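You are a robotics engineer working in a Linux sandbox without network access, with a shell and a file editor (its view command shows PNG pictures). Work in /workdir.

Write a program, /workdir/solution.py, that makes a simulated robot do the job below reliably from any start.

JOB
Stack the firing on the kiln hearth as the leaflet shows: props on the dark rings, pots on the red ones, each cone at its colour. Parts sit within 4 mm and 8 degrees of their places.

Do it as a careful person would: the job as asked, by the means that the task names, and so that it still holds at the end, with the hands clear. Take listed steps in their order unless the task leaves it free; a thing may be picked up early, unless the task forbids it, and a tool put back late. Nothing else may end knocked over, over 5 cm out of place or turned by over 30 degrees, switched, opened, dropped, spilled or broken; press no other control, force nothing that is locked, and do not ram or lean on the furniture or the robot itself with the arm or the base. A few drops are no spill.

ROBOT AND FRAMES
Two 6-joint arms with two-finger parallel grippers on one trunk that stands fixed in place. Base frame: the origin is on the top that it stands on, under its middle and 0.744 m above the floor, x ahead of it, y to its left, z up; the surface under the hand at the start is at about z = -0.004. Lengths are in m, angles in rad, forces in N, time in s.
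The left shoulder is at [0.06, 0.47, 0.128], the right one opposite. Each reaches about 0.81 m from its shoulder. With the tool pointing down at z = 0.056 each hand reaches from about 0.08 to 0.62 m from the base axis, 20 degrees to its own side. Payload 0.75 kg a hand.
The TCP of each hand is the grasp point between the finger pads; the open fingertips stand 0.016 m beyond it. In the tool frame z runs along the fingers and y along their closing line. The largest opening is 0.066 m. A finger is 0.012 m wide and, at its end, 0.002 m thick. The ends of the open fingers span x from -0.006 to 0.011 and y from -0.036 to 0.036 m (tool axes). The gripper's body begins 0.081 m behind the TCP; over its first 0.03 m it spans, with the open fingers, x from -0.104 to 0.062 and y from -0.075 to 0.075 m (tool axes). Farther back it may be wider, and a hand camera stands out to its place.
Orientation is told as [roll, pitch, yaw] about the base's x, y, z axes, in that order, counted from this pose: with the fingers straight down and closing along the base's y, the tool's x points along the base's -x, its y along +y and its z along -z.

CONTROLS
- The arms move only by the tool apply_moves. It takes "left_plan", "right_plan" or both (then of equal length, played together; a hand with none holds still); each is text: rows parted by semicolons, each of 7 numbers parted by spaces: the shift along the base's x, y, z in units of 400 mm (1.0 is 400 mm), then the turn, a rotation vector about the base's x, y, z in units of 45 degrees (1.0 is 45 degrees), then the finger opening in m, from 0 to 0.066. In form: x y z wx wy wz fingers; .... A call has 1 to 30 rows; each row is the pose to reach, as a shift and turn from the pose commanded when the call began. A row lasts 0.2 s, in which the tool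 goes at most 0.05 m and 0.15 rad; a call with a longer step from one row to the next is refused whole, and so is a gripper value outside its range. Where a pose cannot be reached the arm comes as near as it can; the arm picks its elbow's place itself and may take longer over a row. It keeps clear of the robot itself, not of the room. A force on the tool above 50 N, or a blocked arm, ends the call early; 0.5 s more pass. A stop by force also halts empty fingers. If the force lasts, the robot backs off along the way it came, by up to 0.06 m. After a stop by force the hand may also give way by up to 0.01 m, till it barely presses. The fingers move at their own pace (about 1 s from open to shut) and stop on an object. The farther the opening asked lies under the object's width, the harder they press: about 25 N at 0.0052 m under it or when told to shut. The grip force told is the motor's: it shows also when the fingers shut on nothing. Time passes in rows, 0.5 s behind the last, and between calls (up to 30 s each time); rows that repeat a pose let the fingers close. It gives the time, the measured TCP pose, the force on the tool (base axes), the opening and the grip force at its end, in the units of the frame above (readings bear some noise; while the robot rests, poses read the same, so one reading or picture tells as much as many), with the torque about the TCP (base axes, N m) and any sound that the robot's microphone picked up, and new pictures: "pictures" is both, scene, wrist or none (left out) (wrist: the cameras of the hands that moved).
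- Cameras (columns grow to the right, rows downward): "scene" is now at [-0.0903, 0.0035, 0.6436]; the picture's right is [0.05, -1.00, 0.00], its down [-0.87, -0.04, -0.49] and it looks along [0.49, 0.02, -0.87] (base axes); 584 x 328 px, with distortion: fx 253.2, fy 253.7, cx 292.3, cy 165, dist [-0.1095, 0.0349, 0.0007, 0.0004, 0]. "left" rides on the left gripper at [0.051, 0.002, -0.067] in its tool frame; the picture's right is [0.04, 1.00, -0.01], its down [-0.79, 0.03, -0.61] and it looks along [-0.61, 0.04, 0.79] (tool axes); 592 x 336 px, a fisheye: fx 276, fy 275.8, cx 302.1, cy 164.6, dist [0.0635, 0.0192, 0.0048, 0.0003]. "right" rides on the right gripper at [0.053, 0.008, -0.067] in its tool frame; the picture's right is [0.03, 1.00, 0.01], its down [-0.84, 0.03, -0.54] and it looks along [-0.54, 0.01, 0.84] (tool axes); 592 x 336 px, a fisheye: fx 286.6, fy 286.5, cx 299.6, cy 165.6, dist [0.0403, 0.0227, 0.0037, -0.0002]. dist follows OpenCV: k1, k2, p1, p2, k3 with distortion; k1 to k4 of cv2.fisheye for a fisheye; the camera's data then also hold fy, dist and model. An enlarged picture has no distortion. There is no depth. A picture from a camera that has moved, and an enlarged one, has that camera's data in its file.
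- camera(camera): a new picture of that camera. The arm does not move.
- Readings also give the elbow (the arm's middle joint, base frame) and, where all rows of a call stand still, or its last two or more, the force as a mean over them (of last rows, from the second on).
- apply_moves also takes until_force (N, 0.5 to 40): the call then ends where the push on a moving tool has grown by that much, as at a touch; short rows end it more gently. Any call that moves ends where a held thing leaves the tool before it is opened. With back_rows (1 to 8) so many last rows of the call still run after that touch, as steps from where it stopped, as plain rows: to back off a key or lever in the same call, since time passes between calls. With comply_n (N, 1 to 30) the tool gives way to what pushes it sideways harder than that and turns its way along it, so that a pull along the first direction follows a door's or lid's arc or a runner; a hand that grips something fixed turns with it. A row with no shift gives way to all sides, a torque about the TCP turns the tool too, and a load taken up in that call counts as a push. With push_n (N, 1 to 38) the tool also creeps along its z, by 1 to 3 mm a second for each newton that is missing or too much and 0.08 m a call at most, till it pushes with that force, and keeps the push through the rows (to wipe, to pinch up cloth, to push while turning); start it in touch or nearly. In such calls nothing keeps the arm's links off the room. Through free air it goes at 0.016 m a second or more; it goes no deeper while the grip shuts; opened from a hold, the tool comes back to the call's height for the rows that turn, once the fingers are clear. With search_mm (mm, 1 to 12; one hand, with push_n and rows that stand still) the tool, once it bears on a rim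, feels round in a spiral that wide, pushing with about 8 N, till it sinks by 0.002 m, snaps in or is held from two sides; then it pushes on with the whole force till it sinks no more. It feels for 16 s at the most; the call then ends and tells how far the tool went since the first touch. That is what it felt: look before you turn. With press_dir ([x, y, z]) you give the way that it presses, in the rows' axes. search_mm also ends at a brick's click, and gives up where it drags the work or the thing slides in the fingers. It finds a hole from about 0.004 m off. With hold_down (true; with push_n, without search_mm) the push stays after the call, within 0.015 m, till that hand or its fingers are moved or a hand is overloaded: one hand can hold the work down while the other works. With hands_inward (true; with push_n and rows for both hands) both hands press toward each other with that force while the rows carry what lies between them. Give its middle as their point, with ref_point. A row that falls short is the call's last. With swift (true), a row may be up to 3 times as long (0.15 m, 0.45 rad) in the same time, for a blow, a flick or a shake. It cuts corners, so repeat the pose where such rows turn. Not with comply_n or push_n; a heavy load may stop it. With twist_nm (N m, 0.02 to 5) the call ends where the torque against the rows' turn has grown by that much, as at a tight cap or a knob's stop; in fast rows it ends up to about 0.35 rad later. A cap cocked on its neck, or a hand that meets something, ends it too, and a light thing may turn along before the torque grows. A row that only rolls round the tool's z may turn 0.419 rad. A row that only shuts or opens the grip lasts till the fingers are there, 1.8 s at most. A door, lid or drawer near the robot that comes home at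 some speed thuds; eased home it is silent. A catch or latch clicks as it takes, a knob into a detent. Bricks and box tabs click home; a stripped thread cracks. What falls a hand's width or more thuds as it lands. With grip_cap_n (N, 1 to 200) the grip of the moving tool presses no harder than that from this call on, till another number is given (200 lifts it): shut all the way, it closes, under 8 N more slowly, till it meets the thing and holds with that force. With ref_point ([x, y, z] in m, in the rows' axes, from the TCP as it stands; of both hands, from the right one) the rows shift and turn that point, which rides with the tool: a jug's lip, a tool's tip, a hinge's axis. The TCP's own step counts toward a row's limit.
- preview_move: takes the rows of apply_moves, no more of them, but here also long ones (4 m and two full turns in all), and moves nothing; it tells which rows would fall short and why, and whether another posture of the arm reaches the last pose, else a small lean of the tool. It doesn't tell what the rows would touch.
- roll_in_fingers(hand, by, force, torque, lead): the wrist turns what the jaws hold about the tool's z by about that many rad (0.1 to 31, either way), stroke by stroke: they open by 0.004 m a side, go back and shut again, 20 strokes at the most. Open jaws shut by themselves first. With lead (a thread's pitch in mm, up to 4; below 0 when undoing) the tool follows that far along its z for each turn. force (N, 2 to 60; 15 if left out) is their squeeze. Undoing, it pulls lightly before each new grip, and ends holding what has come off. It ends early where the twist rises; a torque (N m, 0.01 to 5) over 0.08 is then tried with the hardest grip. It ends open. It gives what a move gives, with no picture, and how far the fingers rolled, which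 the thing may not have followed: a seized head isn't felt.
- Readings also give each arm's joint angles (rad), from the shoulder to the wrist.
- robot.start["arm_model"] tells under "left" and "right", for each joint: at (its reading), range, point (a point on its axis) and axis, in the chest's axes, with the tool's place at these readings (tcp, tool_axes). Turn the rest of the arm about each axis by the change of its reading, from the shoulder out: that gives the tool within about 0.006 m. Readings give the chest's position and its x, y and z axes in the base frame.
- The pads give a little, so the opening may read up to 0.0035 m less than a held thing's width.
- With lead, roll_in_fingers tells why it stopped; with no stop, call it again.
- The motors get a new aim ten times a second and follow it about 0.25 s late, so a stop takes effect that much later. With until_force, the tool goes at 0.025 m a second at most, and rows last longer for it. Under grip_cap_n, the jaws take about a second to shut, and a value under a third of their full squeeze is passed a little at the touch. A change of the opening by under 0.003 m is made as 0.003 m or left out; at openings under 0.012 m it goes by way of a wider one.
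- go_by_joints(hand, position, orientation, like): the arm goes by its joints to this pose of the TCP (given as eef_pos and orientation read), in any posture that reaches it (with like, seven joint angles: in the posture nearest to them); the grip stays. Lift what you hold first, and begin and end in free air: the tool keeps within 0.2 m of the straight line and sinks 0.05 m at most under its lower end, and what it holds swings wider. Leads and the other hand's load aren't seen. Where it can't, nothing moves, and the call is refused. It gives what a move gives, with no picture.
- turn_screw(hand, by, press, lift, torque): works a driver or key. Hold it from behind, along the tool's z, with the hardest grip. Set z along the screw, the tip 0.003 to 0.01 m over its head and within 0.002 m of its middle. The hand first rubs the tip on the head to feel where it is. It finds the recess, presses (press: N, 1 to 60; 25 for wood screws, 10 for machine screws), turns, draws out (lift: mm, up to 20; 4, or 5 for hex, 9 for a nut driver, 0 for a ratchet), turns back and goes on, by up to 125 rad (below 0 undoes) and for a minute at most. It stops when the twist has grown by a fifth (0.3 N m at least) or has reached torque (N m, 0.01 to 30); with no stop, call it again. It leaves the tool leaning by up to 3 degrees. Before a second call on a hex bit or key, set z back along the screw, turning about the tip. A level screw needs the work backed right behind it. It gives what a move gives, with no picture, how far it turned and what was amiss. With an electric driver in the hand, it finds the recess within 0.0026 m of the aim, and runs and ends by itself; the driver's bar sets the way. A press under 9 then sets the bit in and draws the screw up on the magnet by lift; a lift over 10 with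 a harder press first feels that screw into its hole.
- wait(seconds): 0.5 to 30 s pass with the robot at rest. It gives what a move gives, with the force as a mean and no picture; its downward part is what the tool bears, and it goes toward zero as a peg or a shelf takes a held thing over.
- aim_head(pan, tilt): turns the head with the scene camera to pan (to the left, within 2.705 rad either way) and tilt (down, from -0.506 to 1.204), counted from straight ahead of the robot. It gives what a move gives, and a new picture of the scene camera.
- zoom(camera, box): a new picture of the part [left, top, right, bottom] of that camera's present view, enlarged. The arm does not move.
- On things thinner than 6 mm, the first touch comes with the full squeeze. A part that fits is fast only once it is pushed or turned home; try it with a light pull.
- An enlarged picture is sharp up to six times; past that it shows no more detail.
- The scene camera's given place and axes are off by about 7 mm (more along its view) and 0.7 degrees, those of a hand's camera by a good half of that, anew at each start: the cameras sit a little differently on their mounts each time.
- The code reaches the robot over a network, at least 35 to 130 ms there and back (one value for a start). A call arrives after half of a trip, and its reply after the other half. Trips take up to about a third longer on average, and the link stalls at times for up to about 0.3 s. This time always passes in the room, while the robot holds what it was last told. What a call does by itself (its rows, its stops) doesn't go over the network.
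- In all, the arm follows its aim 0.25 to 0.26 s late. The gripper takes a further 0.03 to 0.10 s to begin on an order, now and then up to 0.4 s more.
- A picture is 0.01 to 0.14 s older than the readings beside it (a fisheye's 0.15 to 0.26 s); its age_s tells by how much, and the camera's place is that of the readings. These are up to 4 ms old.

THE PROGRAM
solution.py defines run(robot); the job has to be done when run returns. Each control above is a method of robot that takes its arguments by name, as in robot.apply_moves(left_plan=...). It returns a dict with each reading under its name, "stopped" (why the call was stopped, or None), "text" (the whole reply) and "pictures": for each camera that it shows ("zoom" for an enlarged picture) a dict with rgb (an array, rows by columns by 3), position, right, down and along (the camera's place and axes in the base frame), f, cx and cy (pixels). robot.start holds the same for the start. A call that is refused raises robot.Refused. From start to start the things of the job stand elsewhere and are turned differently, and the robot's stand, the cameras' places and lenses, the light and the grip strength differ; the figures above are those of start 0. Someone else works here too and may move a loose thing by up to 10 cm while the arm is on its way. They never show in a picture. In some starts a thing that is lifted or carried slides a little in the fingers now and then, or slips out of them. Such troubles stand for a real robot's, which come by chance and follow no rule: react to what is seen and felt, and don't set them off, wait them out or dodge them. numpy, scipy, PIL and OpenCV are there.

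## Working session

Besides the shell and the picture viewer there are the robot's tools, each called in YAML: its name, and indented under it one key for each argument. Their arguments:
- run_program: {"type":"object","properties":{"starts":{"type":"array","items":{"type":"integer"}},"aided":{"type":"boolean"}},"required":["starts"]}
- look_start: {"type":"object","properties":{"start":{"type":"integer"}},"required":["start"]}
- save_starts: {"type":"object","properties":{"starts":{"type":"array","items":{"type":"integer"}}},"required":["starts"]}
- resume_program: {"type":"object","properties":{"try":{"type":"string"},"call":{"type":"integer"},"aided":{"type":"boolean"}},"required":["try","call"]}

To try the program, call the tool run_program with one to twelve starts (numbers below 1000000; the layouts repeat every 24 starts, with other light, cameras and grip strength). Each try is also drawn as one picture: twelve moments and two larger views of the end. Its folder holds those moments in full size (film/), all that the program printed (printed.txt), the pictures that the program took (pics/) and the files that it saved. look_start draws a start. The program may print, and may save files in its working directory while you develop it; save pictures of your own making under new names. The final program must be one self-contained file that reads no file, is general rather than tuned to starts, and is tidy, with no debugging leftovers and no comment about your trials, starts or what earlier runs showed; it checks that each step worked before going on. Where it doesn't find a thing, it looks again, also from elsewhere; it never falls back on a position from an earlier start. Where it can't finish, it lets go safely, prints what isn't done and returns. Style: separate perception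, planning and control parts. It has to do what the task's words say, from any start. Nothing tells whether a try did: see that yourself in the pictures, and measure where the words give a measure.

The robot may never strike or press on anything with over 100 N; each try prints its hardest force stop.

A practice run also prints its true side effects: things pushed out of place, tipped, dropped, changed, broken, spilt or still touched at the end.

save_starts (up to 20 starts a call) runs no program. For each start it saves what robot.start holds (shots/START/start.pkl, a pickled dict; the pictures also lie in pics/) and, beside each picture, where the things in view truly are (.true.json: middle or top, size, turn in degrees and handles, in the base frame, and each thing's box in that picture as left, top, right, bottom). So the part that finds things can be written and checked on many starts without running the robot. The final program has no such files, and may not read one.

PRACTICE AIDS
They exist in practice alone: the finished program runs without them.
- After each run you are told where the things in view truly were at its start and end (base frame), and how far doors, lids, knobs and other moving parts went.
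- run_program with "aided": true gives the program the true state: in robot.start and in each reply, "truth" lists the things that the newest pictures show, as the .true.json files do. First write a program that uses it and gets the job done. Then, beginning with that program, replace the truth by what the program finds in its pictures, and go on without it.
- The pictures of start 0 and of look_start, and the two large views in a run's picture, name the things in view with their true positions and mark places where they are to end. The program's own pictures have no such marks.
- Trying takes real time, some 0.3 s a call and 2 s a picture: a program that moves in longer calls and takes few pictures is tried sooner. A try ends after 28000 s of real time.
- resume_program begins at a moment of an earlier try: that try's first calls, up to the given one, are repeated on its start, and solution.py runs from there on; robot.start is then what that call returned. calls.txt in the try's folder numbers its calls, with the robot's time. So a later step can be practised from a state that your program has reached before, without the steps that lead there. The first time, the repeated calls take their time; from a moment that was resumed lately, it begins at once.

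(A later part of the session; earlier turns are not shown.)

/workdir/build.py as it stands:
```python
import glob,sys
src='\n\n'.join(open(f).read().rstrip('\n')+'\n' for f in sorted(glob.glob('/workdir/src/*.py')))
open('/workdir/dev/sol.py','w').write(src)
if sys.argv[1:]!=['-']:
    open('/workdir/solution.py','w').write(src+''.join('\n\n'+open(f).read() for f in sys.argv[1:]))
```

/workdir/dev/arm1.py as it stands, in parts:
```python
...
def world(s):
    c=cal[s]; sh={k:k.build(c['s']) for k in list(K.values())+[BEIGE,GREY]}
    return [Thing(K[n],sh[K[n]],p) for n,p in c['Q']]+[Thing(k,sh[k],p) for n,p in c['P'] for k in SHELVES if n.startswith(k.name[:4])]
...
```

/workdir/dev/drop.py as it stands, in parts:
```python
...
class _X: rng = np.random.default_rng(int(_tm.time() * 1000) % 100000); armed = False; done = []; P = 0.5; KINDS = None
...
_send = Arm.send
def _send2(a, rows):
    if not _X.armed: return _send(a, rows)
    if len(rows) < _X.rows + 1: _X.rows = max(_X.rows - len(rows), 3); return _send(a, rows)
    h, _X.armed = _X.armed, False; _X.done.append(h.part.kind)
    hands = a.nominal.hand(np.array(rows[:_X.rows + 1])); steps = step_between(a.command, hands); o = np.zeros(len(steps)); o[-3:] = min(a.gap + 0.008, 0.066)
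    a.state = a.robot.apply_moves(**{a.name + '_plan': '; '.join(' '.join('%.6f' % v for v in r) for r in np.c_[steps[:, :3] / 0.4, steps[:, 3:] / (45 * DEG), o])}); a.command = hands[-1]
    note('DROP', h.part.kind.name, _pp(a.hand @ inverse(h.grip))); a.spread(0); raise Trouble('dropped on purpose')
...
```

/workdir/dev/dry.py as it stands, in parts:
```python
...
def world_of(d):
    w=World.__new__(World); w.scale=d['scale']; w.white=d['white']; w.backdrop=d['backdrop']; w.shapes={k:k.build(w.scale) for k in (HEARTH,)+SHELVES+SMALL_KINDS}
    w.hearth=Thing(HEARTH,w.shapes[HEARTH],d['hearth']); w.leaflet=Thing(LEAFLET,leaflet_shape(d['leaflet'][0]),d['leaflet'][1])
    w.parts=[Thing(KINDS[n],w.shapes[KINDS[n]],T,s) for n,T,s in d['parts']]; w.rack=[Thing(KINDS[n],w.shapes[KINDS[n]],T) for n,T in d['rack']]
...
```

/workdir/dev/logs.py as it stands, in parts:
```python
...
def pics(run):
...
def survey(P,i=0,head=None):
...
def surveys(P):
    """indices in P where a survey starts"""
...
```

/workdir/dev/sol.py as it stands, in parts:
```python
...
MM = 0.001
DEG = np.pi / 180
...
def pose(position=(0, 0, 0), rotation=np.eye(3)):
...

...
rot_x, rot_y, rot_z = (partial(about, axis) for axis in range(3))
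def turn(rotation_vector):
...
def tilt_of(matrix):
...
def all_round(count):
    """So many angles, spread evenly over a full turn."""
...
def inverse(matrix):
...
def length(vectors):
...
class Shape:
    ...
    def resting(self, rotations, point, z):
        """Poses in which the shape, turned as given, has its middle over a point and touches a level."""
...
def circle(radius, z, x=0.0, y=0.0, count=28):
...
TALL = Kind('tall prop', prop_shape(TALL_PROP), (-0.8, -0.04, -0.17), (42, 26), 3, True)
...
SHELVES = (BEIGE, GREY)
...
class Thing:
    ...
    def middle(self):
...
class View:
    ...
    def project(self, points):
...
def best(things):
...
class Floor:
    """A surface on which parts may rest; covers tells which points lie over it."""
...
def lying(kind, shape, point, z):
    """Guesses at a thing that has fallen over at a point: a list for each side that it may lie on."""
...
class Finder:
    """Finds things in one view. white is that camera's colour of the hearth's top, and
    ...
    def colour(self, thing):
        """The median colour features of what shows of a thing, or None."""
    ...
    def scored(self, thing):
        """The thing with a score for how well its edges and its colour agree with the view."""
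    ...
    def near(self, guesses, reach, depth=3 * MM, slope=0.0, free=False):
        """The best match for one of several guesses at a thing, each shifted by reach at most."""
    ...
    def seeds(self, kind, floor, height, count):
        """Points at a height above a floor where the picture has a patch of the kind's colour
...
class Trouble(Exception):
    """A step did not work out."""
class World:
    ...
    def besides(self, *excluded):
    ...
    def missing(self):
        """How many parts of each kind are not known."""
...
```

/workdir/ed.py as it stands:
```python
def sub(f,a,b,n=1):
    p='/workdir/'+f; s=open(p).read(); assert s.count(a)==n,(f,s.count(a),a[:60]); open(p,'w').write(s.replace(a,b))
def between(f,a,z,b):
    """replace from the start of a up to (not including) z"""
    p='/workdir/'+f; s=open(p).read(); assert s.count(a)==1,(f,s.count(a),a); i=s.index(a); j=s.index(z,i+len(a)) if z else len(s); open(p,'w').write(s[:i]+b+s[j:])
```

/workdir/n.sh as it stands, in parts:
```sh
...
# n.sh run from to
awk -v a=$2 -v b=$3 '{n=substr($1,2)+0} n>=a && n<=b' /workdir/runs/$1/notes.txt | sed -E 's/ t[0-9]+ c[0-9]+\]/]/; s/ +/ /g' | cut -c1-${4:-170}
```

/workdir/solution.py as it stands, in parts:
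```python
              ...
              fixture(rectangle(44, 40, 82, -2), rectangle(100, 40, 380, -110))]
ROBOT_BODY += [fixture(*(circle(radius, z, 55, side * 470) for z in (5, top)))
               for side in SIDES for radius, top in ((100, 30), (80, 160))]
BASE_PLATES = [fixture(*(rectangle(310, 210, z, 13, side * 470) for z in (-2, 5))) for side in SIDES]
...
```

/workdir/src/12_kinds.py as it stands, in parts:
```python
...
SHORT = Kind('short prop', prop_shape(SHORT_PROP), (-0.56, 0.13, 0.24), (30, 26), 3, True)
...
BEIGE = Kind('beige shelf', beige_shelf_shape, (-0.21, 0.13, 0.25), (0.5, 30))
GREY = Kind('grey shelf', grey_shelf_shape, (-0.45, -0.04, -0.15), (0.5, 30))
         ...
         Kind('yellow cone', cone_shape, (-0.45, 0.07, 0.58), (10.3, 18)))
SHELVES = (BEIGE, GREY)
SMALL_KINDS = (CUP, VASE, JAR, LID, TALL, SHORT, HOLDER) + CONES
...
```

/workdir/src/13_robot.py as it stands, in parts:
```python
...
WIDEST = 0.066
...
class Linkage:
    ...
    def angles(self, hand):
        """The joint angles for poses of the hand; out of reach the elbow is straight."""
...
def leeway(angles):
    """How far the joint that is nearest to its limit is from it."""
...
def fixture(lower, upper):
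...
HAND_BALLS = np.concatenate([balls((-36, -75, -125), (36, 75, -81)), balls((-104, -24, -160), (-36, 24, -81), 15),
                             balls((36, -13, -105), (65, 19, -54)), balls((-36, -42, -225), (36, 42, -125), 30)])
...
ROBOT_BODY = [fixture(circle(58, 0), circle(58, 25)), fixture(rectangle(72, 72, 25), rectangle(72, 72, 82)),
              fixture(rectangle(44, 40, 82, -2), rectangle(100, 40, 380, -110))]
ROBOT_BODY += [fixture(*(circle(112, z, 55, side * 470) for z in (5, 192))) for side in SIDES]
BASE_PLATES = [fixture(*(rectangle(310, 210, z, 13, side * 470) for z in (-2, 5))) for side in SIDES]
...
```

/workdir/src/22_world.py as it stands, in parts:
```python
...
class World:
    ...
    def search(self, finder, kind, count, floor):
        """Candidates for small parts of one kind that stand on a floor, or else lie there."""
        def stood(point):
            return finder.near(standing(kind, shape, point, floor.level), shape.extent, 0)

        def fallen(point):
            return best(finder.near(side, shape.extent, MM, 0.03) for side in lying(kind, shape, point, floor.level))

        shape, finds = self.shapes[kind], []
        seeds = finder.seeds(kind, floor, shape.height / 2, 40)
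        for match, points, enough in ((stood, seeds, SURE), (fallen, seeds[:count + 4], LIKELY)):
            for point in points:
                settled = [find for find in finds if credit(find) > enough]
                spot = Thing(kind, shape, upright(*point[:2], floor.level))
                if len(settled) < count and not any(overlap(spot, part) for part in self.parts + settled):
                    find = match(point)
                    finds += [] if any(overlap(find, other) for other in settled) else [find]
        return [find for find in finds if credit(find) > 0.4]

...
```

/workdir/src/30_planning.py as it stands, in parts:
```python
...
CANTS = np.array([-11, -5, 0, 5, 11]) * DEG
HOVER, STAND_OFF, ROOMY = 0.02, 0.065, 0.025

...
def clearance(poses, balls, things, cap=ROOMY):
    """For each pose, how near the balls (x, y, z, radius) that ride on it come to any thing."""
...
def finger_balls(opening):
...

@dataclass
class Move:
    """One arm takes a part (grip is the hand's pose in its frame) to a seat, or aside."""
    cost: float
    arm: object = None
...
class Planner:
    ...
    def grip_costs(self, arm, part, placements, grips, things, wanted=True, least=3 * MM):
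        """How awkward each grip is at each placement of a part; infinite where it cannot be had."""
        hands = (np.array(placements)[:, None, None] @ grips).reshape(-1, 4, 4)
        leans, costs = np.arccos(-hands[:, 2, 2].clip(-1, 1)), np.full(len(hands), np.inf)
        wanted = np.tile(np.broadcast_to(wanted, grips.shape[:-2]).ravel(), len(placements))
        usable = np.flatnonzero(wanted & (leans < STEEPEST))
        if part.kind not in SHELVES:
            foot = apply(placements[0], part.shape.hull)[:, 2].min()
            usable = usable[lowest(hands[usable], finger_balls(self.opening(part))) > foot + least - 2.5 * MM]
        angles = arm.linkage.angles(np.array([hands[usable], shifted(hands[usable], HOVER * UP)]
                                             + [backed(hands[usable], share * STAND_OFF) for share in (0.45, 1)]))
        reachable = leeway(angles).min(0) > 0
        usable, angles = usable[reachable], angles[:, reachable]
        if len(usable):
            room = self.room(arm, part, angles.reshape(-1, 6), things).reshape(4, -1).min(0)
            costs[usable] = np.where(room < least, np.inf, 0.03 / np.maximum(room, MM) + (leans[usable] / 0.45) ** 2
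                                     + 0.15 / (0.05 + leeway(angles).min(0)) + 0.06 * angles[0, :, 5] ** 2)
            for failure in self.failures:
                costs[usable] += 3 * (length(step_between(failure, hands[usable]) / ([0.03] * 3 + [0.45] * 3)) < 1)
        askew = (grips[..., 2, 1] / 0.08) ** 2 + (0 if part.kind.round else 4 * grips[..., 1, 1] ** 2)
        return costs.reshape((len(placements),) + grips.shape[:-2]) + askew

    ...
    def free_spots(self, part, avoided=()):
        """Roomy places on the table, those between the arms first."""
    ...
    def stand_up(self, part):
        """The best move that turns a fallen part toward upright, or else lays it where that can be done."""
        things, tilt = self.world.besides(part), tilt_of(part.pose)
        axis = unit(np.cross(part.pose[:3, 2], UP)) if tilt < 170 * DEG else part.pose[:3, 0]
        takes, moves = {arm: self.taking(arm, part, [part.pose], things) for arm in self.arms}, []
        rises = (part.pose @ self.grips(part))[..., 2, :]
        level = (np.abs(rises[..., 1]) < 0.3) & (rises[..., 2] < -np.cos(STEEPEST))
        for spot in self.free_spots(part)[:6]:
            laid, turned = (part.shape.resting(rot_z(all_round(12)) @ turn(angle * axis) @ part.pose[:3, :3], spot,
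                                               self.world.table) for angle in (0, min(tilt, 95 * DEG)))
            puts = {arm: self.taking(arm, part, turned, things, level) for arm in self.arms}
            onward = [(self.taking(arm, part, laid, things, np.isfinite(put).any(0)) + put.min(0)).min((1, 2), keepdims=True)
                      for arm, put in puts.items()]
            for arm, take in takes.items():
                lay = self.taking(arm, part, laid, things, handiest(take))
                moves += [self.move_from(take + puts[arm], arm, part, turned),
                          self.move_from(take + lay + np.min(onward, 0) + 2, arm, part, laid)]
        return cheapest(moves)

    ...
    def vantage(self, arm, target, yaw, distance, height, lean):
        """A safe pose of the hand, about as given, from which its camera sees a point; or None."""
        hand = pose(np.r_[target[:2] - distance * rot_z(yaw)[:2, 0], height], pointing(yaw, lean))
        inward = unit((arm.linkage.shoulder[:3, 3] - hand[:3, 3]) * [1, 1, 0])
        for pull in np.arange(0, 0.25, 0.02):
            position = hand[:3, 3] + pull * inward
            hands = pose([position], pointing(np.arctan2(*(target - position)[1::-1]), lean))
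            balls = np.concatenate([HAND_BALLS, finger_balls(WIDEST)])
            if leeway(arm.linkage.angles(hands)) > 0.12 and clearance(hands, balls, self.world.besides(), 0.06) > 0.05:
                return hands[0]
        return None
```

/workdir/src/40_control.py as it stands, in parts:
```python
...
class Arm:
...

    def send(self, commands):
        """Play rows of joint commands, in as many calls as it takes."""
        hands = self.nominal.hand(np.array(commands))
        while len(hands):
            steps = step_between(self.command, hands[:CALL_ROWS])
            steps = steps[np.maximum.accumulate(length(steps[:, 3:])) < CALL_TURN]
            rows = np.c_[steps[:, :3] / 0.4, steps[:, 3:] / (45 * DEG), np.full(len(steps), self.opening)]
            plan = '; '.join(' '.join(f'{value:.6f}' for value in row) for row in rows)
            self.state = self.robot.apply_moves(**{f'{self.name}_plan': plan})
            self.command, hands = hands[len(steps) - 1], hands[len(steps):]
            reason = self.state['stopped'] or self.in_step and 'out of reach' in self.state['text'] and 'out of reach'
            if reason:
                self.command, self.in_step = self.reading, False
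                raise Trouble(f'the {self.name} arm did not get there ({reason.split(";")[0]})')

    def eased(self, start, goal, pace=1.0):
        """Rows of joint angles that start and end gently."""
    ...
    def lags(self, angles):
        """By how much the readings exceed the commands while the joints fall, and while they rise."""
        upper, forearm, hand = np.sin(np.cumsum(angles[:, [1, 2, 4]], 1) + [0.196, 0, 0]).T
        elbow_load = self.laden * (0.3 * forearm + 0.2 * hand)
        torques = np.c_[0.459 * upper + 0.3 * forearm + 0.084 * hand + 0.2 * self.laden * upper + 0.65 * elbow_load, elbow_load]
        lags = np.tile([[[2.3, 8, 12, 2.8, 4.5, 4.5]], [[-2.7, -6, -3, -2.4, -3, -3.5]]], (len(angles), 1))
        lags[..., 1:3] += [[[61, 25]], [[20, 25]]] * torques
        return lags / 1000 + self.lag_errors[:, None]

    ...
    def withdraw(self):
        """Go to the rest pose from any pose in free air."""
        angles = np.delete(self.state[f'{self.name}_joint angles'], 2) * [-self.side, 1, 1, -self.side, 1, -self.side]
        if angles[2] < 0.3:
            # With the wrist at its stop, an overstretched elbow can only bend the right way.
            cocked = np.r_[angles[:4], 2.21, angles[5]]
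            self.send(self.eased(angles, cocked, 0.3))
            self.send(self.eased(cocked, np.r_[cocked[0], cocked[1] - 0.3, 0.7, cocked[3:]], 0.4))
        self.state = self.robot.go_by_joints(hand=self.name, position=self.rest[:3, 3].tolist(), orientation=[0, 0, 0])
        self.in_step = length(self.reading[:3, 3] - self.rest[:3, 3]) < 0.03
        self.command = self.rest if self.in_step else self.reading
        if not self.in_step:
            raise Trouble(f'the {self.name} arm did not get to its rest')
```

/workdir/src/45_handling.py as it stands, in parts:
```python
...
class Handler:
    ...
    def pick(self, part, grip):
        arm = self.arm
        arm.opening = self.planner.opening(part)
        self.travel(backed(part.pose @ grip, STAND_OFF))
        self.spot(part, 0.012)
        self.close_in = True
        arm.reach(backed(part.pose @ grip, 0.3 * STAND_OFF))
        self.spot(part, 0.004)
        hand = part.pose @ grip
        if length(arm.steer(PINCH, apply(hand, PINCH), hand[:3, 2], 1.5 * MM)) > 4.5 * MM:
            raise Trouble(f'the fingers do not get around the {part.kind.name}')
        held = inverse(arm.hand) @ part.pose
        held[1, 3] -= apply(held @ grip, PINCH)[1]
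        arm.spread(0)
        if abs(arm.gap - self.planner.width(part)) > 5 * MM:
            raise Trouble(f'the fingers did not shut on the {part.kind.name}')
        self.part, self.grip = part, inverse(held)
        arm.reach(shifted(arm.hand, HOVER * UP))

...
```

```bash
cd /workdir && python3 - <<'EOF'
from ed import *
sub('src/13_robot.py','''ROBOT_BODY += [fixture(*(circle(112, z, 55, side * 470) for z in (5, 192))) for side in SIDES]''','''ROBOT_BODY += [fixture(*(circle(radius, z, 55, side * 470) for z in (5, top)))
               for side in SIDES for radius, top in ((100, 30), (80, 160))]''')
f='src/40_control.py'
sub(f,'''            reason = self.state['stopped'] or self.in_step and 'out of reach' in self.state['text'] and 'out of reach'
            if reason:
                self.command, self.in_step = self.reading, False
                raise Trouble(f'the {self.name} arm did not get there ({reason.split(";")[0]})')
''','''            if self.state['stopped'] or (exact and 'out of reach' in self.state['text']):
                self.command, self.in_step = self.reading, False
                reason = self.state['stopped'] or 'out of reach'
                raise Trouble(f'the {self.name} arm did not get there: {reason.split(";")[0]}')
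''')
sub(f,'def send(self, commands):','def send(self, commands, exact=True):')
sub(f,'self.send(self.eased(angles, cocked, 0.3))','self.send(self.eased(angles, cocked, 0.3), exact=False)')
sub(f,'0.7, cocked[3:]], 0.4))','0.7, cocked[3:]], 0.4), exact=False)')
sub('src/30_planning.py','''            for failure in self.failures:
''','''            costs[usable] += 200 * (WARY - clearance(hands[usable], OPEN_HAND, ROBOT_BODY, WARY))
            for failure in self.failures:
''')
sub('src/30_planning.py','HOVER, STAND_OFF, ROOMY = 0.02, 0.065, 0.025','HOVER, STAND_OFF, ROOMY, WARY = 0.02, 0.065, 0.025, 0.04')
sub('src/30_planning.py','''

@dataclass
class Move:''','''

OPEN_HAND = np.concatenate([HAND_BALLS, finger_balls(WIDEST)])


@dataclass
class Move:''')
sub('src/30_planning.py','''            balls = np.concatenate([HAND_BALLS, finger_balls(WIDEST)])
            if leeway(arm.linkage.angles(hands)) > 0.12 and clearance(hands, balls, self.world.besides(), 0.06) > 0.05:''','''            if leeway(arm.linkage.angles(hands)) > 0.12 and clearance(hands, OPEN_HAND, self.world.besides(), 0.06) > 0.05:''')
f='src/45_handling.py'
sub(f,'''        self.part, self.grip = part, inverse(held)
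''','''        self.part, self.grip, arm.laden = part, inverse(held), part.kind in SHELVES
''')
f='src/40_control.py'
sub(f,'''        upper, forearm, hand = np.sin(''','''        laden = self.laden and self.holds
        upper, forearm, hand = np.sin(''')
sub(f,'elbow_load = self.laden *','elbow_load = laden *')
sub(f,'0.2 * self.laden * upper','0.2 * laden * upper')
sub('dev/drop.py','def _send2(a, rows):\n    if not _X.armed: return _send(a, rows)','def _send2(a, rows, **k):\n    if not _X.armed: return _send(a, rows, **k)')
EOF
python3 build.py - && cd dev && (python3 dry.py 8 | grep -E "shelf|^8" & python3 dry.py 9 0; wait); cd ..; grep -H -E "SCOUT|STOCK" runs/019_start{11,6,8}/notes.txt | sed -E 's/runs.//; s/.notes.txt//; s/ t[0-9]+ c[0-9]+//; s/ +/ /g; s/np.float..//g' | grep -i "tall" | cut -c1-200
```

```text
beige shelf  left  seat  cost   7.9 lean -30 [0.417 0.264] [ 0.373 -0.062] tilt 0 1.2s 0.4s 11 8 | 11 12 | 28
grey shelf   left  seat  cost  11.6 lean  45 [0.257 0.268] [ 0.373 -0.062] tilt 0 1.3s 1.0s 11 8 | 8 36 20 | 28
8 [7, 7] 22 [] 80s
9 [7, 7] 23 [] 78s
0 [7, 7] 23 [] 43s
019_start11:[470] STOCK missing [] new [('tall prop', '[131.1 166.3 -7.1] yaw -0 tilt 0', 0.98)]
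019_start11:[497] STOCK missing [] new [('tall prop', '[192.1 95.8 5.5] yaw -49 tilt 90', 0.93)]
019_start11:[540] STOCK missing ['tall prop'] new []
019_start11:[543] SCOUT right [ 59.9 -140. 240. ] yaw -90 tilt 174 new [('tall prop', '[ 85.2 -140.4 5.1] yaw 134 tilt 89', 0.82)]
019_start11:[586] STOCK missing ['tall prop'] new []
019_start11:[589] SCOUT right [ 59.9 -140. 240. ] yaw -90 tilt 174 new [('tall prop', '[ 85.5 -139.9 5. ] yaw 130 tilt 89', 0.8)]
019_start11:[629] STOCK missing ['tall prop'] new []
019_start11:[632] SCOUT right [ 144.3 -184.2 240. ] yaw -107 tilt 174 new [('tall prop', '[ 181.4 -170.1 5.8] yaw -25 tilt 90', 0.79)]
019_start6:[560] STOCK missing ['tall prop'] new []
019_start6:[563] SCOUT right [ 277.6 -117. 240. ] yaw -121 tilt 174 new [('tall prop', '[201.6 -71. 8.8] yaw 159 tilt 89', 0.7)]
019_start6:[605] STOCK missing ['tall prop'] new []
019_start6:[608] SCOUT right [ 88.4 -139.9 240. ] yaw -95 tilt 174 new [('tall prop', '[ 58.9 -107.8 9.4] yaw -174 tilt 90', 0.83)]
019_start6:[666] STOCK missing [] new [('tall prop', '[ 91.6 -117.3 -4. ] yaw 0 tilt 0', 0.89)]
```

```bash
cd /workdir/dev && tail -3 logs.py | cut -c1-200; cat > t22.py <<'EOF'
from logs import *
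ims=[]
for run,n,c in (('019_start11',540,(0.085,-0.14)),('019_start11',629,(0.181,-0.17)),('019_start6',560,(0.2016,-0.071)),('019_start6',605,(0.059,-0.108))):
    P=pics(run); i=max(i for i in surveys(P) if P[i].n<n); w=world_of(P[i+9].snap); v=survey(P,i,P[i].snap['head'])
    w.parts=[p for p in w.parts if not(p.kind is TALL and length(p.middle[:2]-c)<0.06)]
    f=Finder(v,w.white,w.besides()); fl=Floor(w.table,w.backdrop,on_open_table); sh=w.shapes[TALL]
    S=f.seeds(TALL,fl,sh.height/2,40); near=[k for k,s in enumerate(S) if length(s[:2]-c)<0.07]; print(run,n,len(S),'near seeds',near,w.missing().values())
    for k in near[:2]:
        r=best(f.near(side,sh.extent,MM,0.03) for side in lying(TALL,sh,S[k],w.table)); print('  ',k,'%.2f'%r.score,r.middle,f.colour(r)-w.white,'edges only %.2f'%Finder(v,None,w.besides()).scored(r).score)
    u,vv=v.project(np.r_[c,0]).astype(int); ims.append(cv2.resize(v.rgb[vv-75:vv+75,u-100:u+100,::-1],None,fx=2,fy=2))
print(w.backdrop)
cv2.imwrite('/workdir/pics/a.png',np.vstack([np.hstack(ims[:2]),np.hstack(ims[2:])]))
EOF
python3 t22.py
```

```text
    """indices in P where a survey starts"""
    key=lambda p:(p.cam,round(p.meta['f']),round(p.meta['cx']),round(p.meta['cy']))
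    return [i for i,p in enumerate(P) if key(p)==key(P[0])]
019_start11 540 40 near seeds [10, 12, 18] dict_values([1])
   10 0.85 [ 0.059 -0.122  0.006] [-0.533  0.    -0.082] edges only 0.85
   12 0.85 [ 0.059 -0.122  0.006] [-0.533 -0.    -0.082] edges only 0.85
019_start11 629 40 near seeds [8, 11, 12] dict_values([1])
   8 0.82 [ 0.15  -0.165  0.006] [-0.578 -0.006 -0.094] edges only 0.82
   11 0.81 [ 0.15  -0.165  0.006] [-0.562 -0.006 -0.092] edges only 0.81
019_start6 560 40 near seeds [10, 11] dict_values([1])
   10 0.75 [ 0.17  -0.058  0.009] [-0.589  0.009 -0.08 ] edges only 0.75
   11 0.75 [ 0.17  -0.058  0.009] [-0.589  0.01  -0.08 ] edges only 0.75
019_start6 605 40 near seeds [7, 11] dict_values([1])
   7 0.92 [ 0.09  -0.12   0.009] [-0.603  0.003 -0.078] edges only 0.92
   11 0.92 [ 0.09  -0.12   0.009] [-0.603  0.003 -0.078] edges only 0.92
[-0.819  0.169 -0.014]
```

View /workdir/pics/a.png

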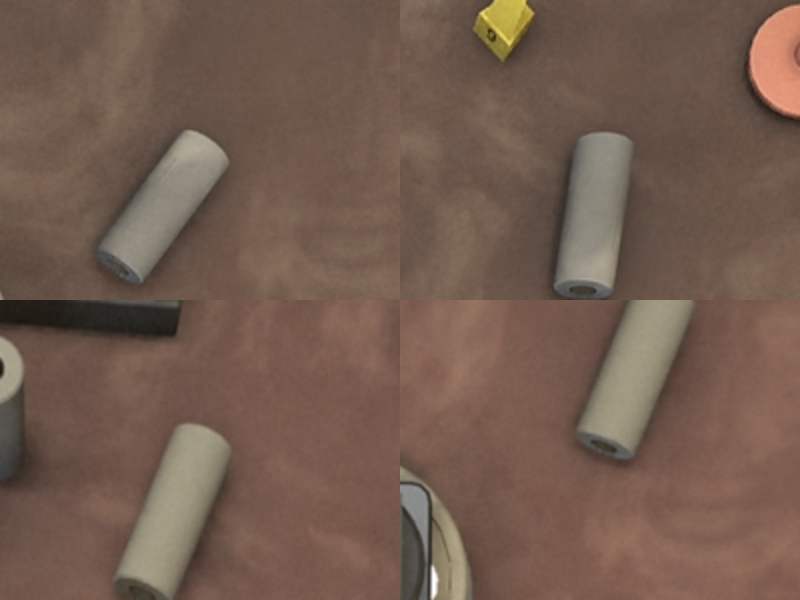

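```bash
cd /workdir && python3 - <<'EOF'
from ed import *
sub('src/22_world.py','seeds[:count + 4]','seeds[:count + 20]')
sub('src/12_kinds.py','SHELVES = (BEIGE, GREY)','PROPS, SHELVES = (SHORT, TALL), (BEIGE, GREY)')
sub('src/30_planning.py','''        for spot in self.free_spots(part)[:6]:
            laid, turned = (part.shape.resting(rot_z(all_round(12)) @ turn(angle * axis) @ part.pose[:3, :3], spot,
                                               self.world.table) for angle in (0, min(tilt, 95 * DEG)))
''','''        angles = [0, min(tilt, 95 * DEG)] + [tilt - np.pi] * (part.kind in PROPS)
        rotations = np.concatenate([rot_z(all_round(12)) @ turn(angle * axis) @ part.pose[:3, :3] for angle in angles])
        for spot in self.free_spots(part)[:6]:
            laid, turned = np.split(part.shape.resting(rotations, spot, self.world.table), [12])
''')
EOF
python3 build.py - && cd dev && cat t17.py | cut -c1-250
```

```text
"""random fallen parts, planner only"""
from logs import *
import collections
rng=np.random.default_rng(int(sys.argv[1]))
for trial in range(int(sys.argv[2])):
    s=rng.choice([0,1,2,3,4,5,6,7,8,10,11]); w=layout(s); i=rng.choice([i for i,x in enumerate(w.seats) if x.kind not in SHELVES])
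    for seat in w.seats[:i]: [p for p in w.loose() if p.kind is seat.kind][0].pose=w.goal(seat)
    p=[p for p in w.loose() if p.kind is w.seats[i].kind][0]; m=p.middle
    while True:
        S=lying(p.kind,p.shape,m+rng.normal(size=3)*0.05,w.table); S=[x for x in S if tilt_of(x[0].pose)<150*DEG or (rng.random()<0.2 and p.kind not in (SHORT,TALL))]; g=S[rng.integers(len(S))][rng.integers(24)]
        if clearance(g.pose[None],as_balls(p.shape.skin),w.besides(p)+w.rack)>0 and on_open_table(g.middle): break
    p.pose=g.pose; arms=[Fake('left',1),Fake('right',-1)]; P=Planner(w,arms); out=[]; t0=tilt_of(p.pose)/DEG; at=p.middle[:2]; gap=clearance(g.pose[None],as_balls(p.shape.skin),w.besides(*w.loose()),0.2)[0]
    for k in range(7):
        mv=P.tidy()
        if mv is None: break
        out.append('%s%.0f>%.0f'%('' if mv.part is p else 'u',mv.cost,tilt_of(mv.goal)/DEG)); mv.part.pose=mv.goal if tilt_of(mv.goal)>50*DEG else upright(*mv.goal[:2,3],w.table,yaw_of(mv.goal))
    print('FAIL' if p.fallen else 'ok  ',s,p.kind.name,'%.0f'%t0,at,'gap %.0f'%(gap*1000),*out,flush=True)
```

```bash
cd /workdir && python3 - <<'EOF'
from ed import *
sub('src/30_planning.py','''        angles = [0, min(tilt, 95 * DEG)] + [tilt - np.pi] * (part.kind in PROPS)
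        rotations = np.concatenate([rot_z(all_round(12)) @ turn(angle * axis) @ part.pose[:3, :3] for angle in angles])
''','''        angles = [0, min(tilt, 93 * DEG), tilt - np.pi if part.kind in PROPS else min(tilt - 8 * DEG, 85 * DEG)]
        rotations = np.concatenate([rot_z(all_round(12)) @ turn(angle * axis) @ part.pose[:3, :3] for angle in angles])
        toppling = 15 * length(rotations[12:, None, None, :2, 2]) * (tilt < 135 * DEG)
''')
sub('src/30_planning.py','turned, things, level) for arm','turned, things, level) + toppling for arm')
sub('dev/t17.py','if tilt_of(mv.goal)>50*DEG else','if 50*DEG<tilt_of(mv.goal)<(170 if p.kind in PROPS else 200)*DEG else')
EOF
python3 build.py dev/debug.py && cd dev && (python3 t17.py 1 30 > a1.txt & python3 t17.py 2 30 > a2.txt; wait); cat a1.txt a2.txt | grep -c ^ok;  cat a1.txt a2.txt | grep -E "FAIL|cone" | sed -E 's/ +/ /g'
```

```text
53
FAIL 1 cone holder 90 [ 0.416 -0.434] gap 173 u8>0
FAIL 5 orange cone 97 [ 0.295 -0.323] gap 156 u8>0
FAIL 1 tall prop 90 [ 0.221 -0.11 ] gap 5 u9>0
ok 0 orange cone 108 [ 0.163 -0.299] gap 96 40>108 26>23
ok 7 cone holder 180 [ 0.519 -0.191] gap 84 27>180 9>95 17>95 11>2
ok 3 purple cone 90 [ 0.224 -0.099] gap 40 20>8
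FAIL 4 cone holder 90 [ 0.376 -0.381] gap 200
FAIL 10 vase 89 [ 0.383 -0.072] gap 8
ok 6 yellow cone 90 [ 0.431 -0.206] gap 91 23>8
ok 5 purple cone 108 [ 0.229 -0.283] gap 146 26>23
FAIL 8 yellow cone 90 [ 0.532 -0.227] gap 8
ok 2 cone holder 90 [ 0.217 -0.228] gap 89 18>90 11>8
ok 0 orange cone 108 [ 0.2 -0.385] gap 48 48>108 26>23
FAIL 2 yellow cone 90 [ 0.631 -0.266] gap 23
ok 8 yellow cone 108 [ 0.398 -0.297] gap 70 40>108 26>23
```

run_program:
  starts: [26,29,30,31,32,34,35]
  aided: true

```text
start 26: the program ran to its end; ended at 1139 s after 770 calls; force stops 0; side effects: none; picture: runs/021_start26/film.png
truly, at the start (base frame, m): short prop middle [0.24, 0.099, 0.024], turned -144.0 degrees; short prop middle [0.144, 0.046, 0.024], turned 81.0 degrees; short prop middle [0.311, -0.228, 0.024], turned -108.0 degrees; tall prop middle [0.214, 0.159, 0.032], turned 14.0 degrees; tall prop middle [0.169, 0.301, 0.032], turned 80.0 degrees; tall prop middle [0.517, -0.074, 0.032], turned -142.0 degrees; beige kiln shelf middle [0.502, 0.332, 0.017], turned 95.0 degrees; grey kiln shelf middle [0.316, 0.4, 0.017], turned 89.0 degrees; tasting cup middle [0.338, -0.313, 0.019], turned -74.0 degrees; tasting cup middle [0.402, -0.192, 0.019], turned 145.0 degrees; tasting cup middle [0.094, -0.239, 0.019], turned 109.0 degrees; tasting cup middle [0.521, 0.003, 0.019], turned 54.0 degrees; bud vase middle [0.487, -0.324, 0.027], turned 21.0 degrees; bud vase middle [0.402, -0.414, 0.027], turned -140.0 degrees; salt jar middle [0.346, -0.381, 0.018], turned -102.0 degrees; salt jar lid middle [0.184, -0.038, 0.012], turned -88.0 degrees
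truly, at the end (base frame, m): short prop middle [0.434, 0.13, 0.07], turned -141.0 degrees; short prop middle [0.34, 0.138, 0.07], turned 62.0 degrees; short prop middle [0.373, -0.082, 0.07], turned -75.0 degrees; tall prop middle [0.436, 0.13, 0.14], turned 33.0 degrees; tall prop middle [0.343, 0.138, 0.14], turned 91.0 degrees; tall prop middle [0.373, -0.08, 0.14], turned -139.0 degrees; beige kiln shelf middle [0.381, 0.027, 0.101], turned -94.0 degrees; grey kiln shelf middle [0.381, 0.026, 0.179], turned -94.0 degrees; tasting cup middle [0.421, 0.064, 0.065], turned 43.0 degrees; tasting cup middle [0.416, -0.015, 0.065], turned 149.0 degrees; tasting cup middle [0.34, -0.012, 0.065], turned 23.0 degrees; tasting cup middle [0.345, 0.069, 0.065], turned 43.0 degrees; bud vase middle [0.385, 0.094, 0.135], turned 159.0 degrees; bud vase middle [0.376, -0.039, 0.135], turned 126.0 degrees; salt jar middle [0.376, -0.05, 0.204], turned -16.0 degrees; salt jar lid middle [0.375, -0.05, 0.231], turned -47.0 degrees
Setback: the fingers do not get around the cup.
The firing is stacked.
calls 770 cpu 87

start 29: the program ran to its end; ended at 1116 s after 741 calls; force stops 0; side effects: none; picture: runs/021_start29/film.png
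truly, at the start (base frame, m): short prop middle [0.237, -0.11, 0.015], turned 113.0 degrees; short prop middle [0.148, 0.172, 0.015], turned -39.0 degrees; short prop middle [0.257, 0.199, 0.015], turned 14.0 degrees; tall prop middle [0.225, 0.113, 0.023], turned -113.0 degrees; tall prop middle [0.223, -0.003, 0.023], turned -93.0 degrees; tall prop middle [0.4, -0.201, 0.023], turned -54.0 degrees; beige kiln shelf middle [0.421, 0.353, 0.01], turned 79.0 degrees; grey kiln shelf middle [0.245, 0.41, 0.01], turned 92.0 degrees; tasting cup middle [0.326, -0.229, 0.01], turned -72.0 degrees; tasting cup middle [0.175, -0.027, 0.01], turned -148.0 degrees; tasting cup middle [0.437, -0.319, 0.01], turned 24.0 degrees; tasting cup middle [0.483, -0.378, 0.01], turned -13.0 degrees; bud vase middle [0.577, -0.425, 0.018], turned 94.0 degrees; bud vase middle [0.627, -0.277, 0.018], turned -131.0 degrees; salt jar middle [0.215, -0.457, 0.009], turned 109.0 degrees; salt jar lid middle [0.5, -0.001, 0.004], turned -169.0 degrees
truly, at the end (base frame, m): short prop middle [0.364, -0.066, 0.057], turned 128.0 degrees; short prop middle [0.32, 0.131, 0.057], turned -16.0 degrees; short prop middle [0.405, 0.131, 0.057], turned 30.0 degrees; tall prop middle [0.405, 0.131, 0.121], turned -128.0 degrees; tall prop middle [0.32, 0.13, 0.121], turned -115.0 degrees; tall prop middle [0.364, -0.065, 0.121], turned -40.0 degrees; beige kiln shelf middle [0.363, 0.033, 0.085], turned -90.0 degrees; grey kiln shelf middle [0.363, 0.033, 0.157], turned -90.0 degrees; tasting cup middle [0.329, -0.005, 0.053], turned -139.0 degrees; tasting cup middle [0.397, 0.068, 0.053], turned 137.0 degrees; tasting cup middle [0.398, -0.005, 0.053], turned 89.0 degrees; tasting cup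 middle [0.329, 0.069, 0.053], turned 47.0 degrees; bud vase middle [0.363, -0.028, 0.117], turned 64.0 degrees; salt jar middle [0.364, -0.039, 0.18], turned 26.0 degrees; salt jar lid middle [0.363, -0.038, 0.204], turned 79.0 degrees; cone plaque middle [0.361, 0.11, 0.168], turned -90.0 degrees
The firing is stacked.
calls 741 cpu 82

start 30: the program ran to its end; ended at 1301 s after 894 calls; force stops 0; side effects: none; picture: runs/021_start30/film.png
truly, at the start (base frame, m): short prop middle [0.113, 0.15, 0.021], turned -171.0 degrees; short prop middle [0.209, 0.181, 0.021], turned -41.0 degrees; short prop middle [0.111, 0.204, 0.021], turned 63.0 degrees; tall prop middle [0.178, 0.051, 0.029], turned -158.0 degrees; tall prop middle [0.184, -0.095, 0.029], turned 5.0 degrees; tall prop middle [0.205, 0.015, 0.029], turned -10.0 degrees; beige kiln shelf middle [0.259, 0.459, 0.013], turned -114.0 degrees; grey kiln shelf middle [0.432, 0.414, 0.012], turned -104.0 degrees; tasting cup middle [0.419, -0.32, 0.016], turned 27.0 degrees; tasting cup middle [0.368, -0.272, 0.016], turned -131.0 degrees; tasting cup middle [0.322, -0.129, 0.016], turned 118.0 degrees; tasting cup middle [0.133, -0.216, 0.016], turned -65.0 degrees; bud vase middle [0.147, -0.34, 0.024], turned -25.0 degrees; bud vase middle [0.356, -0.337, 0.024], turned 63.0 degrees; salt jar middle [0.298, -0.374, 0.015], turned -113.0 degrees; salt jar lid middle [0.482, -0.092, 0.009], turned 151.0 degrees
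truly, at the end (base frame, m): short prop middle [0.314, 0.194, 0.066], turned -30.0 degrees; short prop middle [0.347, -0.016, 0.066], turned 76.0 degrees; tall prop middle [0.314, 0.193, 0.135], turned -132.0 degrees; tall prop middle [0.345, -0.018, 0.135], turned -13.0 degrees; beige kiln shelf middle [0.352, 0.086, 0.096], turned -94.0 degrees; grey kiln shelf middle [0.353, 0.086, 0.173], turned -93.0 degrees; tasting cup middle [0.319, 0.126, 0.061], turned -49.0 degrees; tasting cup middle [0.314, 0.049, 0.061], turned -52.0 degrees; tasting cup middle [0.393, 0.122, 0.061], turned 151.0 degrees; tasting cup middle [0.386, 0.044, 0.061], turned 119.0 degrees; salt jar middle [0.349, 0.01, 0.197], turned -146.0 degrees; salt jar lid middle [0.348, 0.01, 0.223], turned 117.0 degrees; cone plaque middle [0.357, 0.167, 0.185], turned -93.0 degrees; yellow cone middle [0.323, 0.168, 0.217], turned -93.0 degrees; purple cone middle [0.357, 0.166, 0.217], turned -94.0 degrees; orange cone middle [0.392, 0.164, 0.217], turned -94.0 degrees
Setback: the cup is not where it was.
Setback: the purple cone is not where it was.
Setback: the fingers do not get around the cup.
Setback: the cone holder cannot be put down as it is held.
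Setback: the fingers do not get around the orange cone.
The firing is stacked.
calls 894 cpu 116

start 31: the program ran to its end; ended at 1167 s after 763 calls; force stops 0; side effects: none; picture: runs/021_start31/film.png
truly, at the start (base frame, m): short prop middle [0.253, 0.03, 0.017], turned 114.0 degrees; short prop middle [0.168, 0.084, 0.017], turned 31.0 degrees; short prop middle [0.11, 0.216, 0.017], turned 77.0 degrees; tall prop middle [0.608, -0.182, 0.025], turned 141.0 degrees; tall prop middle [0.468, -0.085, 0.025], turned -6.0 degrees; tall prop middle [0.12, 0.112, 0.025], turned -120.0 degrees; beige kiln shelf middle [0.249, 0.421, 0.011], turned -80.0 degrees; grey kiln shelf middle [0.394, 0.477, 0.011], turned -70.0 degrees; tasting cup middle [0.203, 0.183, 0.013], turned 105.0 degrees; tasting cup middle [0.467, -0.349, 0.013], turned -101.0 degrees; tasting cup middle [0.37, -0.241, 0.013], turned 46.0 degrees; tasting cup middle [0.267, -0.152, 0.013], turned -63.0 degrees; bud vase middle [0.212, -0.346, 0.02], turned 19.0 degrees; bud vase middle [0.088, -0.014, 0.02], turned -122.0 degrees; salt jar middle [0.39, -0.121, 0.012], turned 144.0 degrees; salt jar lid middle [0.503, -0.237, 0.006], turned -80.0 degrees
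truly, at the end (base frame, m): short prop middle [0.392, 0.034, 0.058], turned 121.0 degrees; short prop middle [0.384, 0.229, 0.058], turned 23.0 degrees; short prop middle [0.303, 0.208, 0.058], turned 105.0 degrees; tall prop middle [0.393, 0.032, 0.121], turned 170.0 degrees; tall prop middle [0.304, 0.207, 0.121], turned -58.0 degrees; beige kiln shelf middle [0.367, 0.125, 0.086], turned -76.0 degrees; grey kiln shelf middle [0.367, 0.127, 0.156], turned -76.0 degrees; tasting cup middle [0.392, 0.169, 0.054], turned -121.0 degrees; tasting cup middle [0.326, 0.151, 0.054], turned 29.0 degrees; tasting cup middle [0.343, 0.083, 0.054], turned -63.0 degrees; tasting cup middle [0.408, 0.1, 0.054], turned -101.0 degrees; bud vase middle [0.383, 0.067, 0.116], turned 1.0 degrees; bud vase middle [0.353, 0.182, 0.116], turned -175.0 degrees; salt jar middle [0.385, 0.059, 0.178], turned -156.0 degrees; salt jar lid middle [0.386, 0.058, 0.202], turned -111.0 degrees; cone plaque middle [0.348, 0.198, 0.167], turned -75.0 degrees
Setback: there is no clear way for the right arm.
The firing is stacked.
calls 763 cpu 92

start 32: the program ran to its end; ended at 1208 s after 757 calls; force stops 0; side effects: none; picture: runs/021_start32/film.png
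truly, at the start (base frame, m): short prop middle [0.225, 0.037, 0.018], turned -102.0 degrees; short prop middle [0.099, 0.062, 0.018], turned 50.0 degrees; short prop middle [0.113, 0.015, 0.018], turned 88.0 degrees; tall prop middle [0.188, -0.168, 0.025], turned 33.0 degrees; tall prop middle [0.249, -0.166, 0.025], turned -125.0 degrees; tall prop middle [0.221, -0.251, 0.025], turned -144.0 degrees; beige kiln shelf middle [0.423, 0.279, 0.012], turned -85.0 degrees; grey kiln shelf middle [0.259, 0.282, 0.012], turned -98.0 degrees; tasting cup middle [0.47, -0.374, 0.013], turned -12.0 degrees; tasting cup middle [0.343, -0.321, 0.013], turned -4.0 degrees; tasting cup middle [0.29, -0.441, 0.013], turned 165.0 degrees; tasting cup middle [0.416, -0.495, 0.013], turned 63.0 degrees; bud vase middle [0.378, -0.377, 0.021], turned -169.0 degrees; bud vase middle [0.428, -0.293, 0.021], turned -70.0 degrees; salt jar middle [0.253, -0.061, 0.012], turned -85.0 degrees; salt jar lid middle [0.161, -0.338, 0.007], turned -123.0 degrees
truly, at the end (base frame, m): short prop middle [0.335, 0.043, 0.06], turned -86.0 degrees; short prop middle [0.382, -0.153, 0.06], turned -137.0 degrees; tall prop middle [0.336, 0.042, 0.125], turned -64.0 degrees; tall prop middle [0.381, -0.154, 0.125], turned -159.0 degrees; beige kiln shelf middle [0.38, -0.055, 0.089], turned -90.0 degrees; grey kiln shelf middle [0.379, -0.056, 0.161], turned -89.0 degrees; tasting cup middle [0.346, -0.093, 0.056], turned -50.0 degrees; tasting cup middle [0.415, -0.018, 0.056], turned 64.0 degrees; tasting cup middle [0.415, -0.093, 0.056], turned -153.0 degrees; tasting cup middle [0.344, -0.02, 0.056], turned -160.0 degrees; bud vase middle [0.379, 0.006, 0.12], turned -168.0 degrees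; bud vase middle [0.38, -0.115, 0.12], turned -11.0 degrees; salt jar middle [0.38, -0.127, 0.184], turned -85.0 degrees; salt jar lid middle [0.379, -0.126, 0.209], turned 21.0 degrees; cone plaque middle [0.379, 0.021, 0.172], turned -88.0 degrees; yellow cone middle [0.345, 0.02, 0.202], turned -89.0 degrees
Setback: the cone holder is not where it was.
The firing is stacked.
calls 757 cpu 95

start 34: the program ran to its end; ended at 1049 s after 673 calls; force stops 0; side effects: none; picture: runs/021_start34/film.png
truly, at the start (base frame, m): short prop middle [0.178, 0.059, 0.017], turned 76.0 degrees; short prop middle [0.171, -0.007, 0.017], turned -68.0 degrees; short prop middle [0.518, -0.135, 0.017], turned -172.0 degrees; tall prop middle [0.233, 0.191, 0.025], turned 34.0 degrees; tall prop middle [0.105, -0.029, 0.025], turned 3.0 degrees; tall prop middle [0.209, 0.107, 0.025], turned -24.0 degrees; beige kiln shelf middle [0.288, 0.434, 0.009], turned -87.0 degrees; grey kiln shelf middle [0.438, 0.444, 0.009], turned -86.0 degrees; tasting cup middle [0.177, -0.261, 0.012], turned -117.0 degrees; tasting cup middle [0.605, -0.24, 0.012], turned -35.0 degrees; tasting cup middle [0.294, -0.174, 0.012], turned 72.0 degrees; tasting cup middle [0.424, -0.095, 0.012], turned -154.0 degrees; bud vase middle [0.296, -0.363, 0.02], turned 151.0 degrees; bud vase middle [0.508, -0.079, 0.02], turned -131.0 degrees; salt jar middle [0.259, -0.305, 0.011], turned 56.0 degrees; salt jar lid middle [0.454, -0.211, 0.005], turned -80.0 degrees
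truly, at the end (base frame, m): short prop middle [0.324, 0.209, 0.063], turned 157.0 degrees; short prop middle [0.416, 0.217, 0.063], turned 21.0 degrees; short prop middle [0.389, -0.004, 0.063], turned 139.0 degrees; tall prop middle [0.323, 0.209, 0.134], turned -5.0 degrees; tall prop middle [0.388, -0.002, 0.134], turned -76.0 degrees; tall prop middle [0.417, 0.217, 0.134], turned 3.0 degrees; beige kiln shelf middle [0.379, 0.105, 0.094], turned -85.0 degrees; grey kiln shelf middle [0.379, 0.104, 0.174], turned -85.0 degrees; tasting cup middle [0.422, 0.067, 0.058], turned 61.0 degrees; tasting cup middle [0.339, 0.143, 0.058], turned -21.0 degrees; tasting cup middle [0.416, 0.149, 0.058], turned 160.0 degrees; tasting cup middle [0.346, 0.062, 0.058], turned 128.0 degrees; bud vase middle [0.374, 0.172, 0.129], turned 126.0 degrees; bud vase middle [0.385, 0.038, 0.129], turned -111.0 degrees; salt jar middle [0.387, 0.028, 0.199], turned 174.0 degrees; salt jar lid middle [0.388, 0.028, 0.226], turned 8.0 degrees
The firing is stacked.
calls 673 cpu 80

start 35: the program ran to its end; ended at 1087 s after 734 calls; force stops 0; side effects: none; picture: runs/021_start35/film.png
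truly, at the start (base frame, m): short prop middle [0.165, -0.364, 0.017], turned 5.0 degrees; short prop middle [0.035, -0.079, 0.017], turned -165.0 degrees; short prop middle [0.23, 0.199, 0.017], turned 116.0 degrees; tall prop middle [0.231, 0.024, 0.025], turned 30.0 degrees; tall prop middle [0.134, 0.178, 0.025], turned 140.0 degrees; tall prop middle [0.433, -0.195, 0.025], turned -79.0 degrees; beige kiln shelf middle [0.314, 0.409, 0.009], turned -96.0 degrees; grey kiln shelf middle [0.501, 0.409, 0.01], turned -100.0 degrees; tasting cup middle [0.114, -0.227, 0.012], turned 49.0 degrees; tasting cup middle [0.557, -0.269, 0.012], turned 157.0 degrees; tasting cup middle [0.348, -0.208, 0.012], turned -122.0 degrees; tasting cup middle [0.484, -0.262, 0.012], turned -84.0 degrees; bud vase middle [0.473, -0.332, 0.02], turned 61.0 degrees; bud vase middle [0.336, -0.418, 0.02], turned -82.0 degrees; salt jar middle [0.317, -0.322, 0.011], turned -125.0 degrees; salt jar lid middle [0.226, -0.255, 0.006], turned -7.0 degrees
truly, at the end (base frame, m): short prop middle [0.371, -0.042, 0.06], turned 116.0 degrees; short prop middle [0.334, 0.159, 0.06], turned 134.0 degrees; short prop middle [0.421, 0.156, 0.06], turned 135.0 degrees; tall prop middle [0.333, 0.16, 0.126], turned 11.0 degrees; tall prop middle [0.37, -0.043, 0.126], turned -51.0 degrees; beige kiln shelf middle [0.374, 0.057, 0.089], turned -92.0 degrees; grey kiln shelf middle [0.375, 0.056, 0.163], turned -93.0 degrees; tasting cup middle [0.408, 0.017, 0.056], turned 31.0 degrees; tasting cup middle [0.34, 0.096, 0.056], turned -130.0 degrees; tasting cup middle [0.412, 0.093, 0.056], turned -50.0 degrees; tasting cup middle [0.338, 0.02, 0.056], turned -48.0 degrees; bud vase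 middle [0.375, 0.118, 0.122], turned -180.0 degrees; bud vase middle [0.372, -0.006, 0.121], turned 156.0 degrees; salt jar middle [0.371, -0.016, 0.186], turned -173.0 degrees; salt jar lid middle [0.371, -0.017, 0.211], turned -69.0 degrees; cone plaque middle [0.376, 0.134, 0.174], turned -92.0 degrees
Setback: the vase is not where it was.
Setback: the fingers do not get around the yellow cone.
The firing is stacked.
calls 734 cpu 80
```

```bash
cd /workdir; cat > tr.sh <<'EOF'
#!/bin/bash
# tr.sh runprefix pattern linesbefore
for d in /workdir/runs/$1*; do grep -B${3:-3} -A${4:-0} -E "$2" $d/notes.txt | sed -E 's/ t[0-9]+ c[0-9]+\]/]/; s/ +/ /g; s/np.float..//g' | cut -c1-${5:-170} | sed "1i == $(basename $d)"; done
EOF
chmod +x tr.sh; ./tr.sh 021 "TROUBLE (the fingers|there|the cone holder cannot|the purple)" 4
```

```text
== 021_start26
[153] near cup 0.99 [0.2 0. 1.1] [-0.1 0.1 -0. ]
[154] glide 44mm [-0.5 -1. 0.1] at [512. -7. 59.] gap 62.5
[155] near cup 0.99 [-0.6 -0.1 -0.2] [-0. 0.1 -0. ]
[160] steer 20.0/0.8 11.4/0.9 5.8/1.3 5.3/1.7 4.2/2.6 -6.4/4.4
[160] TROUBLE the fingers do not get around the cup
== 021_start30
[141] MOVE purple cone right ASIDE cost 17.8 lean 60 from [ 483.2 -408. 3.4] yaw 45 tilt 89 to [ 87. -123.1 -3.2] yaw 125 tilt 8
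[142] glide 319mm [ 1.4 -1. 0.6] at [ 532. -439. 70.] gap 35.0
[143] near purple cone 0.25 [-17.3 9.8 0.5] [ 1.6 -0.5 0.2]
[143] FORGET purple cone [ 483.2 -408. 3.4] yaw 45 tilt 89
[143] TROUBLE the purple cone is not where it was
--
[257] near cup 0.98 [1.2 0.8 0.4] [ 0.2 -0. -0. ]
[258] glide 43mm [0.5 0.8 0.8] at [ 318. -120. 55.] gap 61.2
[259] near cup 0.98 [0.1 0.4 0. ] [ 0.1 0.1 -0. ]
[263] steer 20.3/0.5 11.9/1.0 5.9/1.9 4.6/2.3 -7.9/7.2
[263] TROUBLE the fingers do not get around the cup
--
[577] near cone holder 0.82 [-0.1 0.2 -0.2] [-0. -0.1 -0.1]
[583] steer 19.5/0.6 11.4/0.3 6.3/0.9 3.9/0.9 1.8/1.0 0.8/0.5 -2.9/0.5
[584] spread 0.0 -> 36.5 force 33 [ 0.9 0.1 -0. ] [-0. 0. -0.1]
[585] glide 20mm [-0.3 1.6 -4.3] at [155. 19. 28.] gap 36.5
[585] TROUBLE the cone holder cannot be put down as it is held
--
[677] near orange cone 0.99 [0.4 0.1 0.8] [-0.1 -0.2 0.6]
[678] glide 46mm [ 0.7 -1.4 -0. ] at [ 491. -171. 43.] gap 36.0
[679] near orange cone 1.00 [-0.2 -0.2 -0.1] [-0.1 0.1 -0. ]
[684] steer 19.8/1.5 11.1/0.7 5.9/0.1 3.2/0.5 1.6/0.7 -4.2/2.9
[684] TROUBLE the fingers do not get around the orange cone
== 021_start31
[384] near vase 0.98 [-0.2 -0. -0.2] [-0. 0.1 -0. ]
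[389] steer 21.0/1.4 11.1/1.1 5.4/0.2 3.6/1.0 1.6/0.5 0.1/0.7
[390] spread 0.0 -> 33.8 force 33 [-0.1 -0.2 -0.3] [-0. -0. -0.]
[391] glide 20mm [ 1.9 0.9 -0.1] at [ 225. -340. 48.] gap 33.8
[391] TROUBLE there is no clear way for the right arm
== 021_start35
[679] near yellow cone 0.99 [0.4 1.1 0.5] [ 0.1 -0. -0.1]
[680] glide 46mm [ 0. 0.2 -0.7] at [ 195. -101. 39.] gap 34.8
[681] near yellow cone 0.98 [ 0.2 -0.3 -0.1] [0. 0.1 0. ]
[688] steer 19.0/0.7 5.5/3.6 2.6/2.2 3.1/0.8 3.1/0.8 2.8/1.6 1.3/1.7 -4.7/2.4
[688] TROUBLE the fingers do not get around the yellow cone
```

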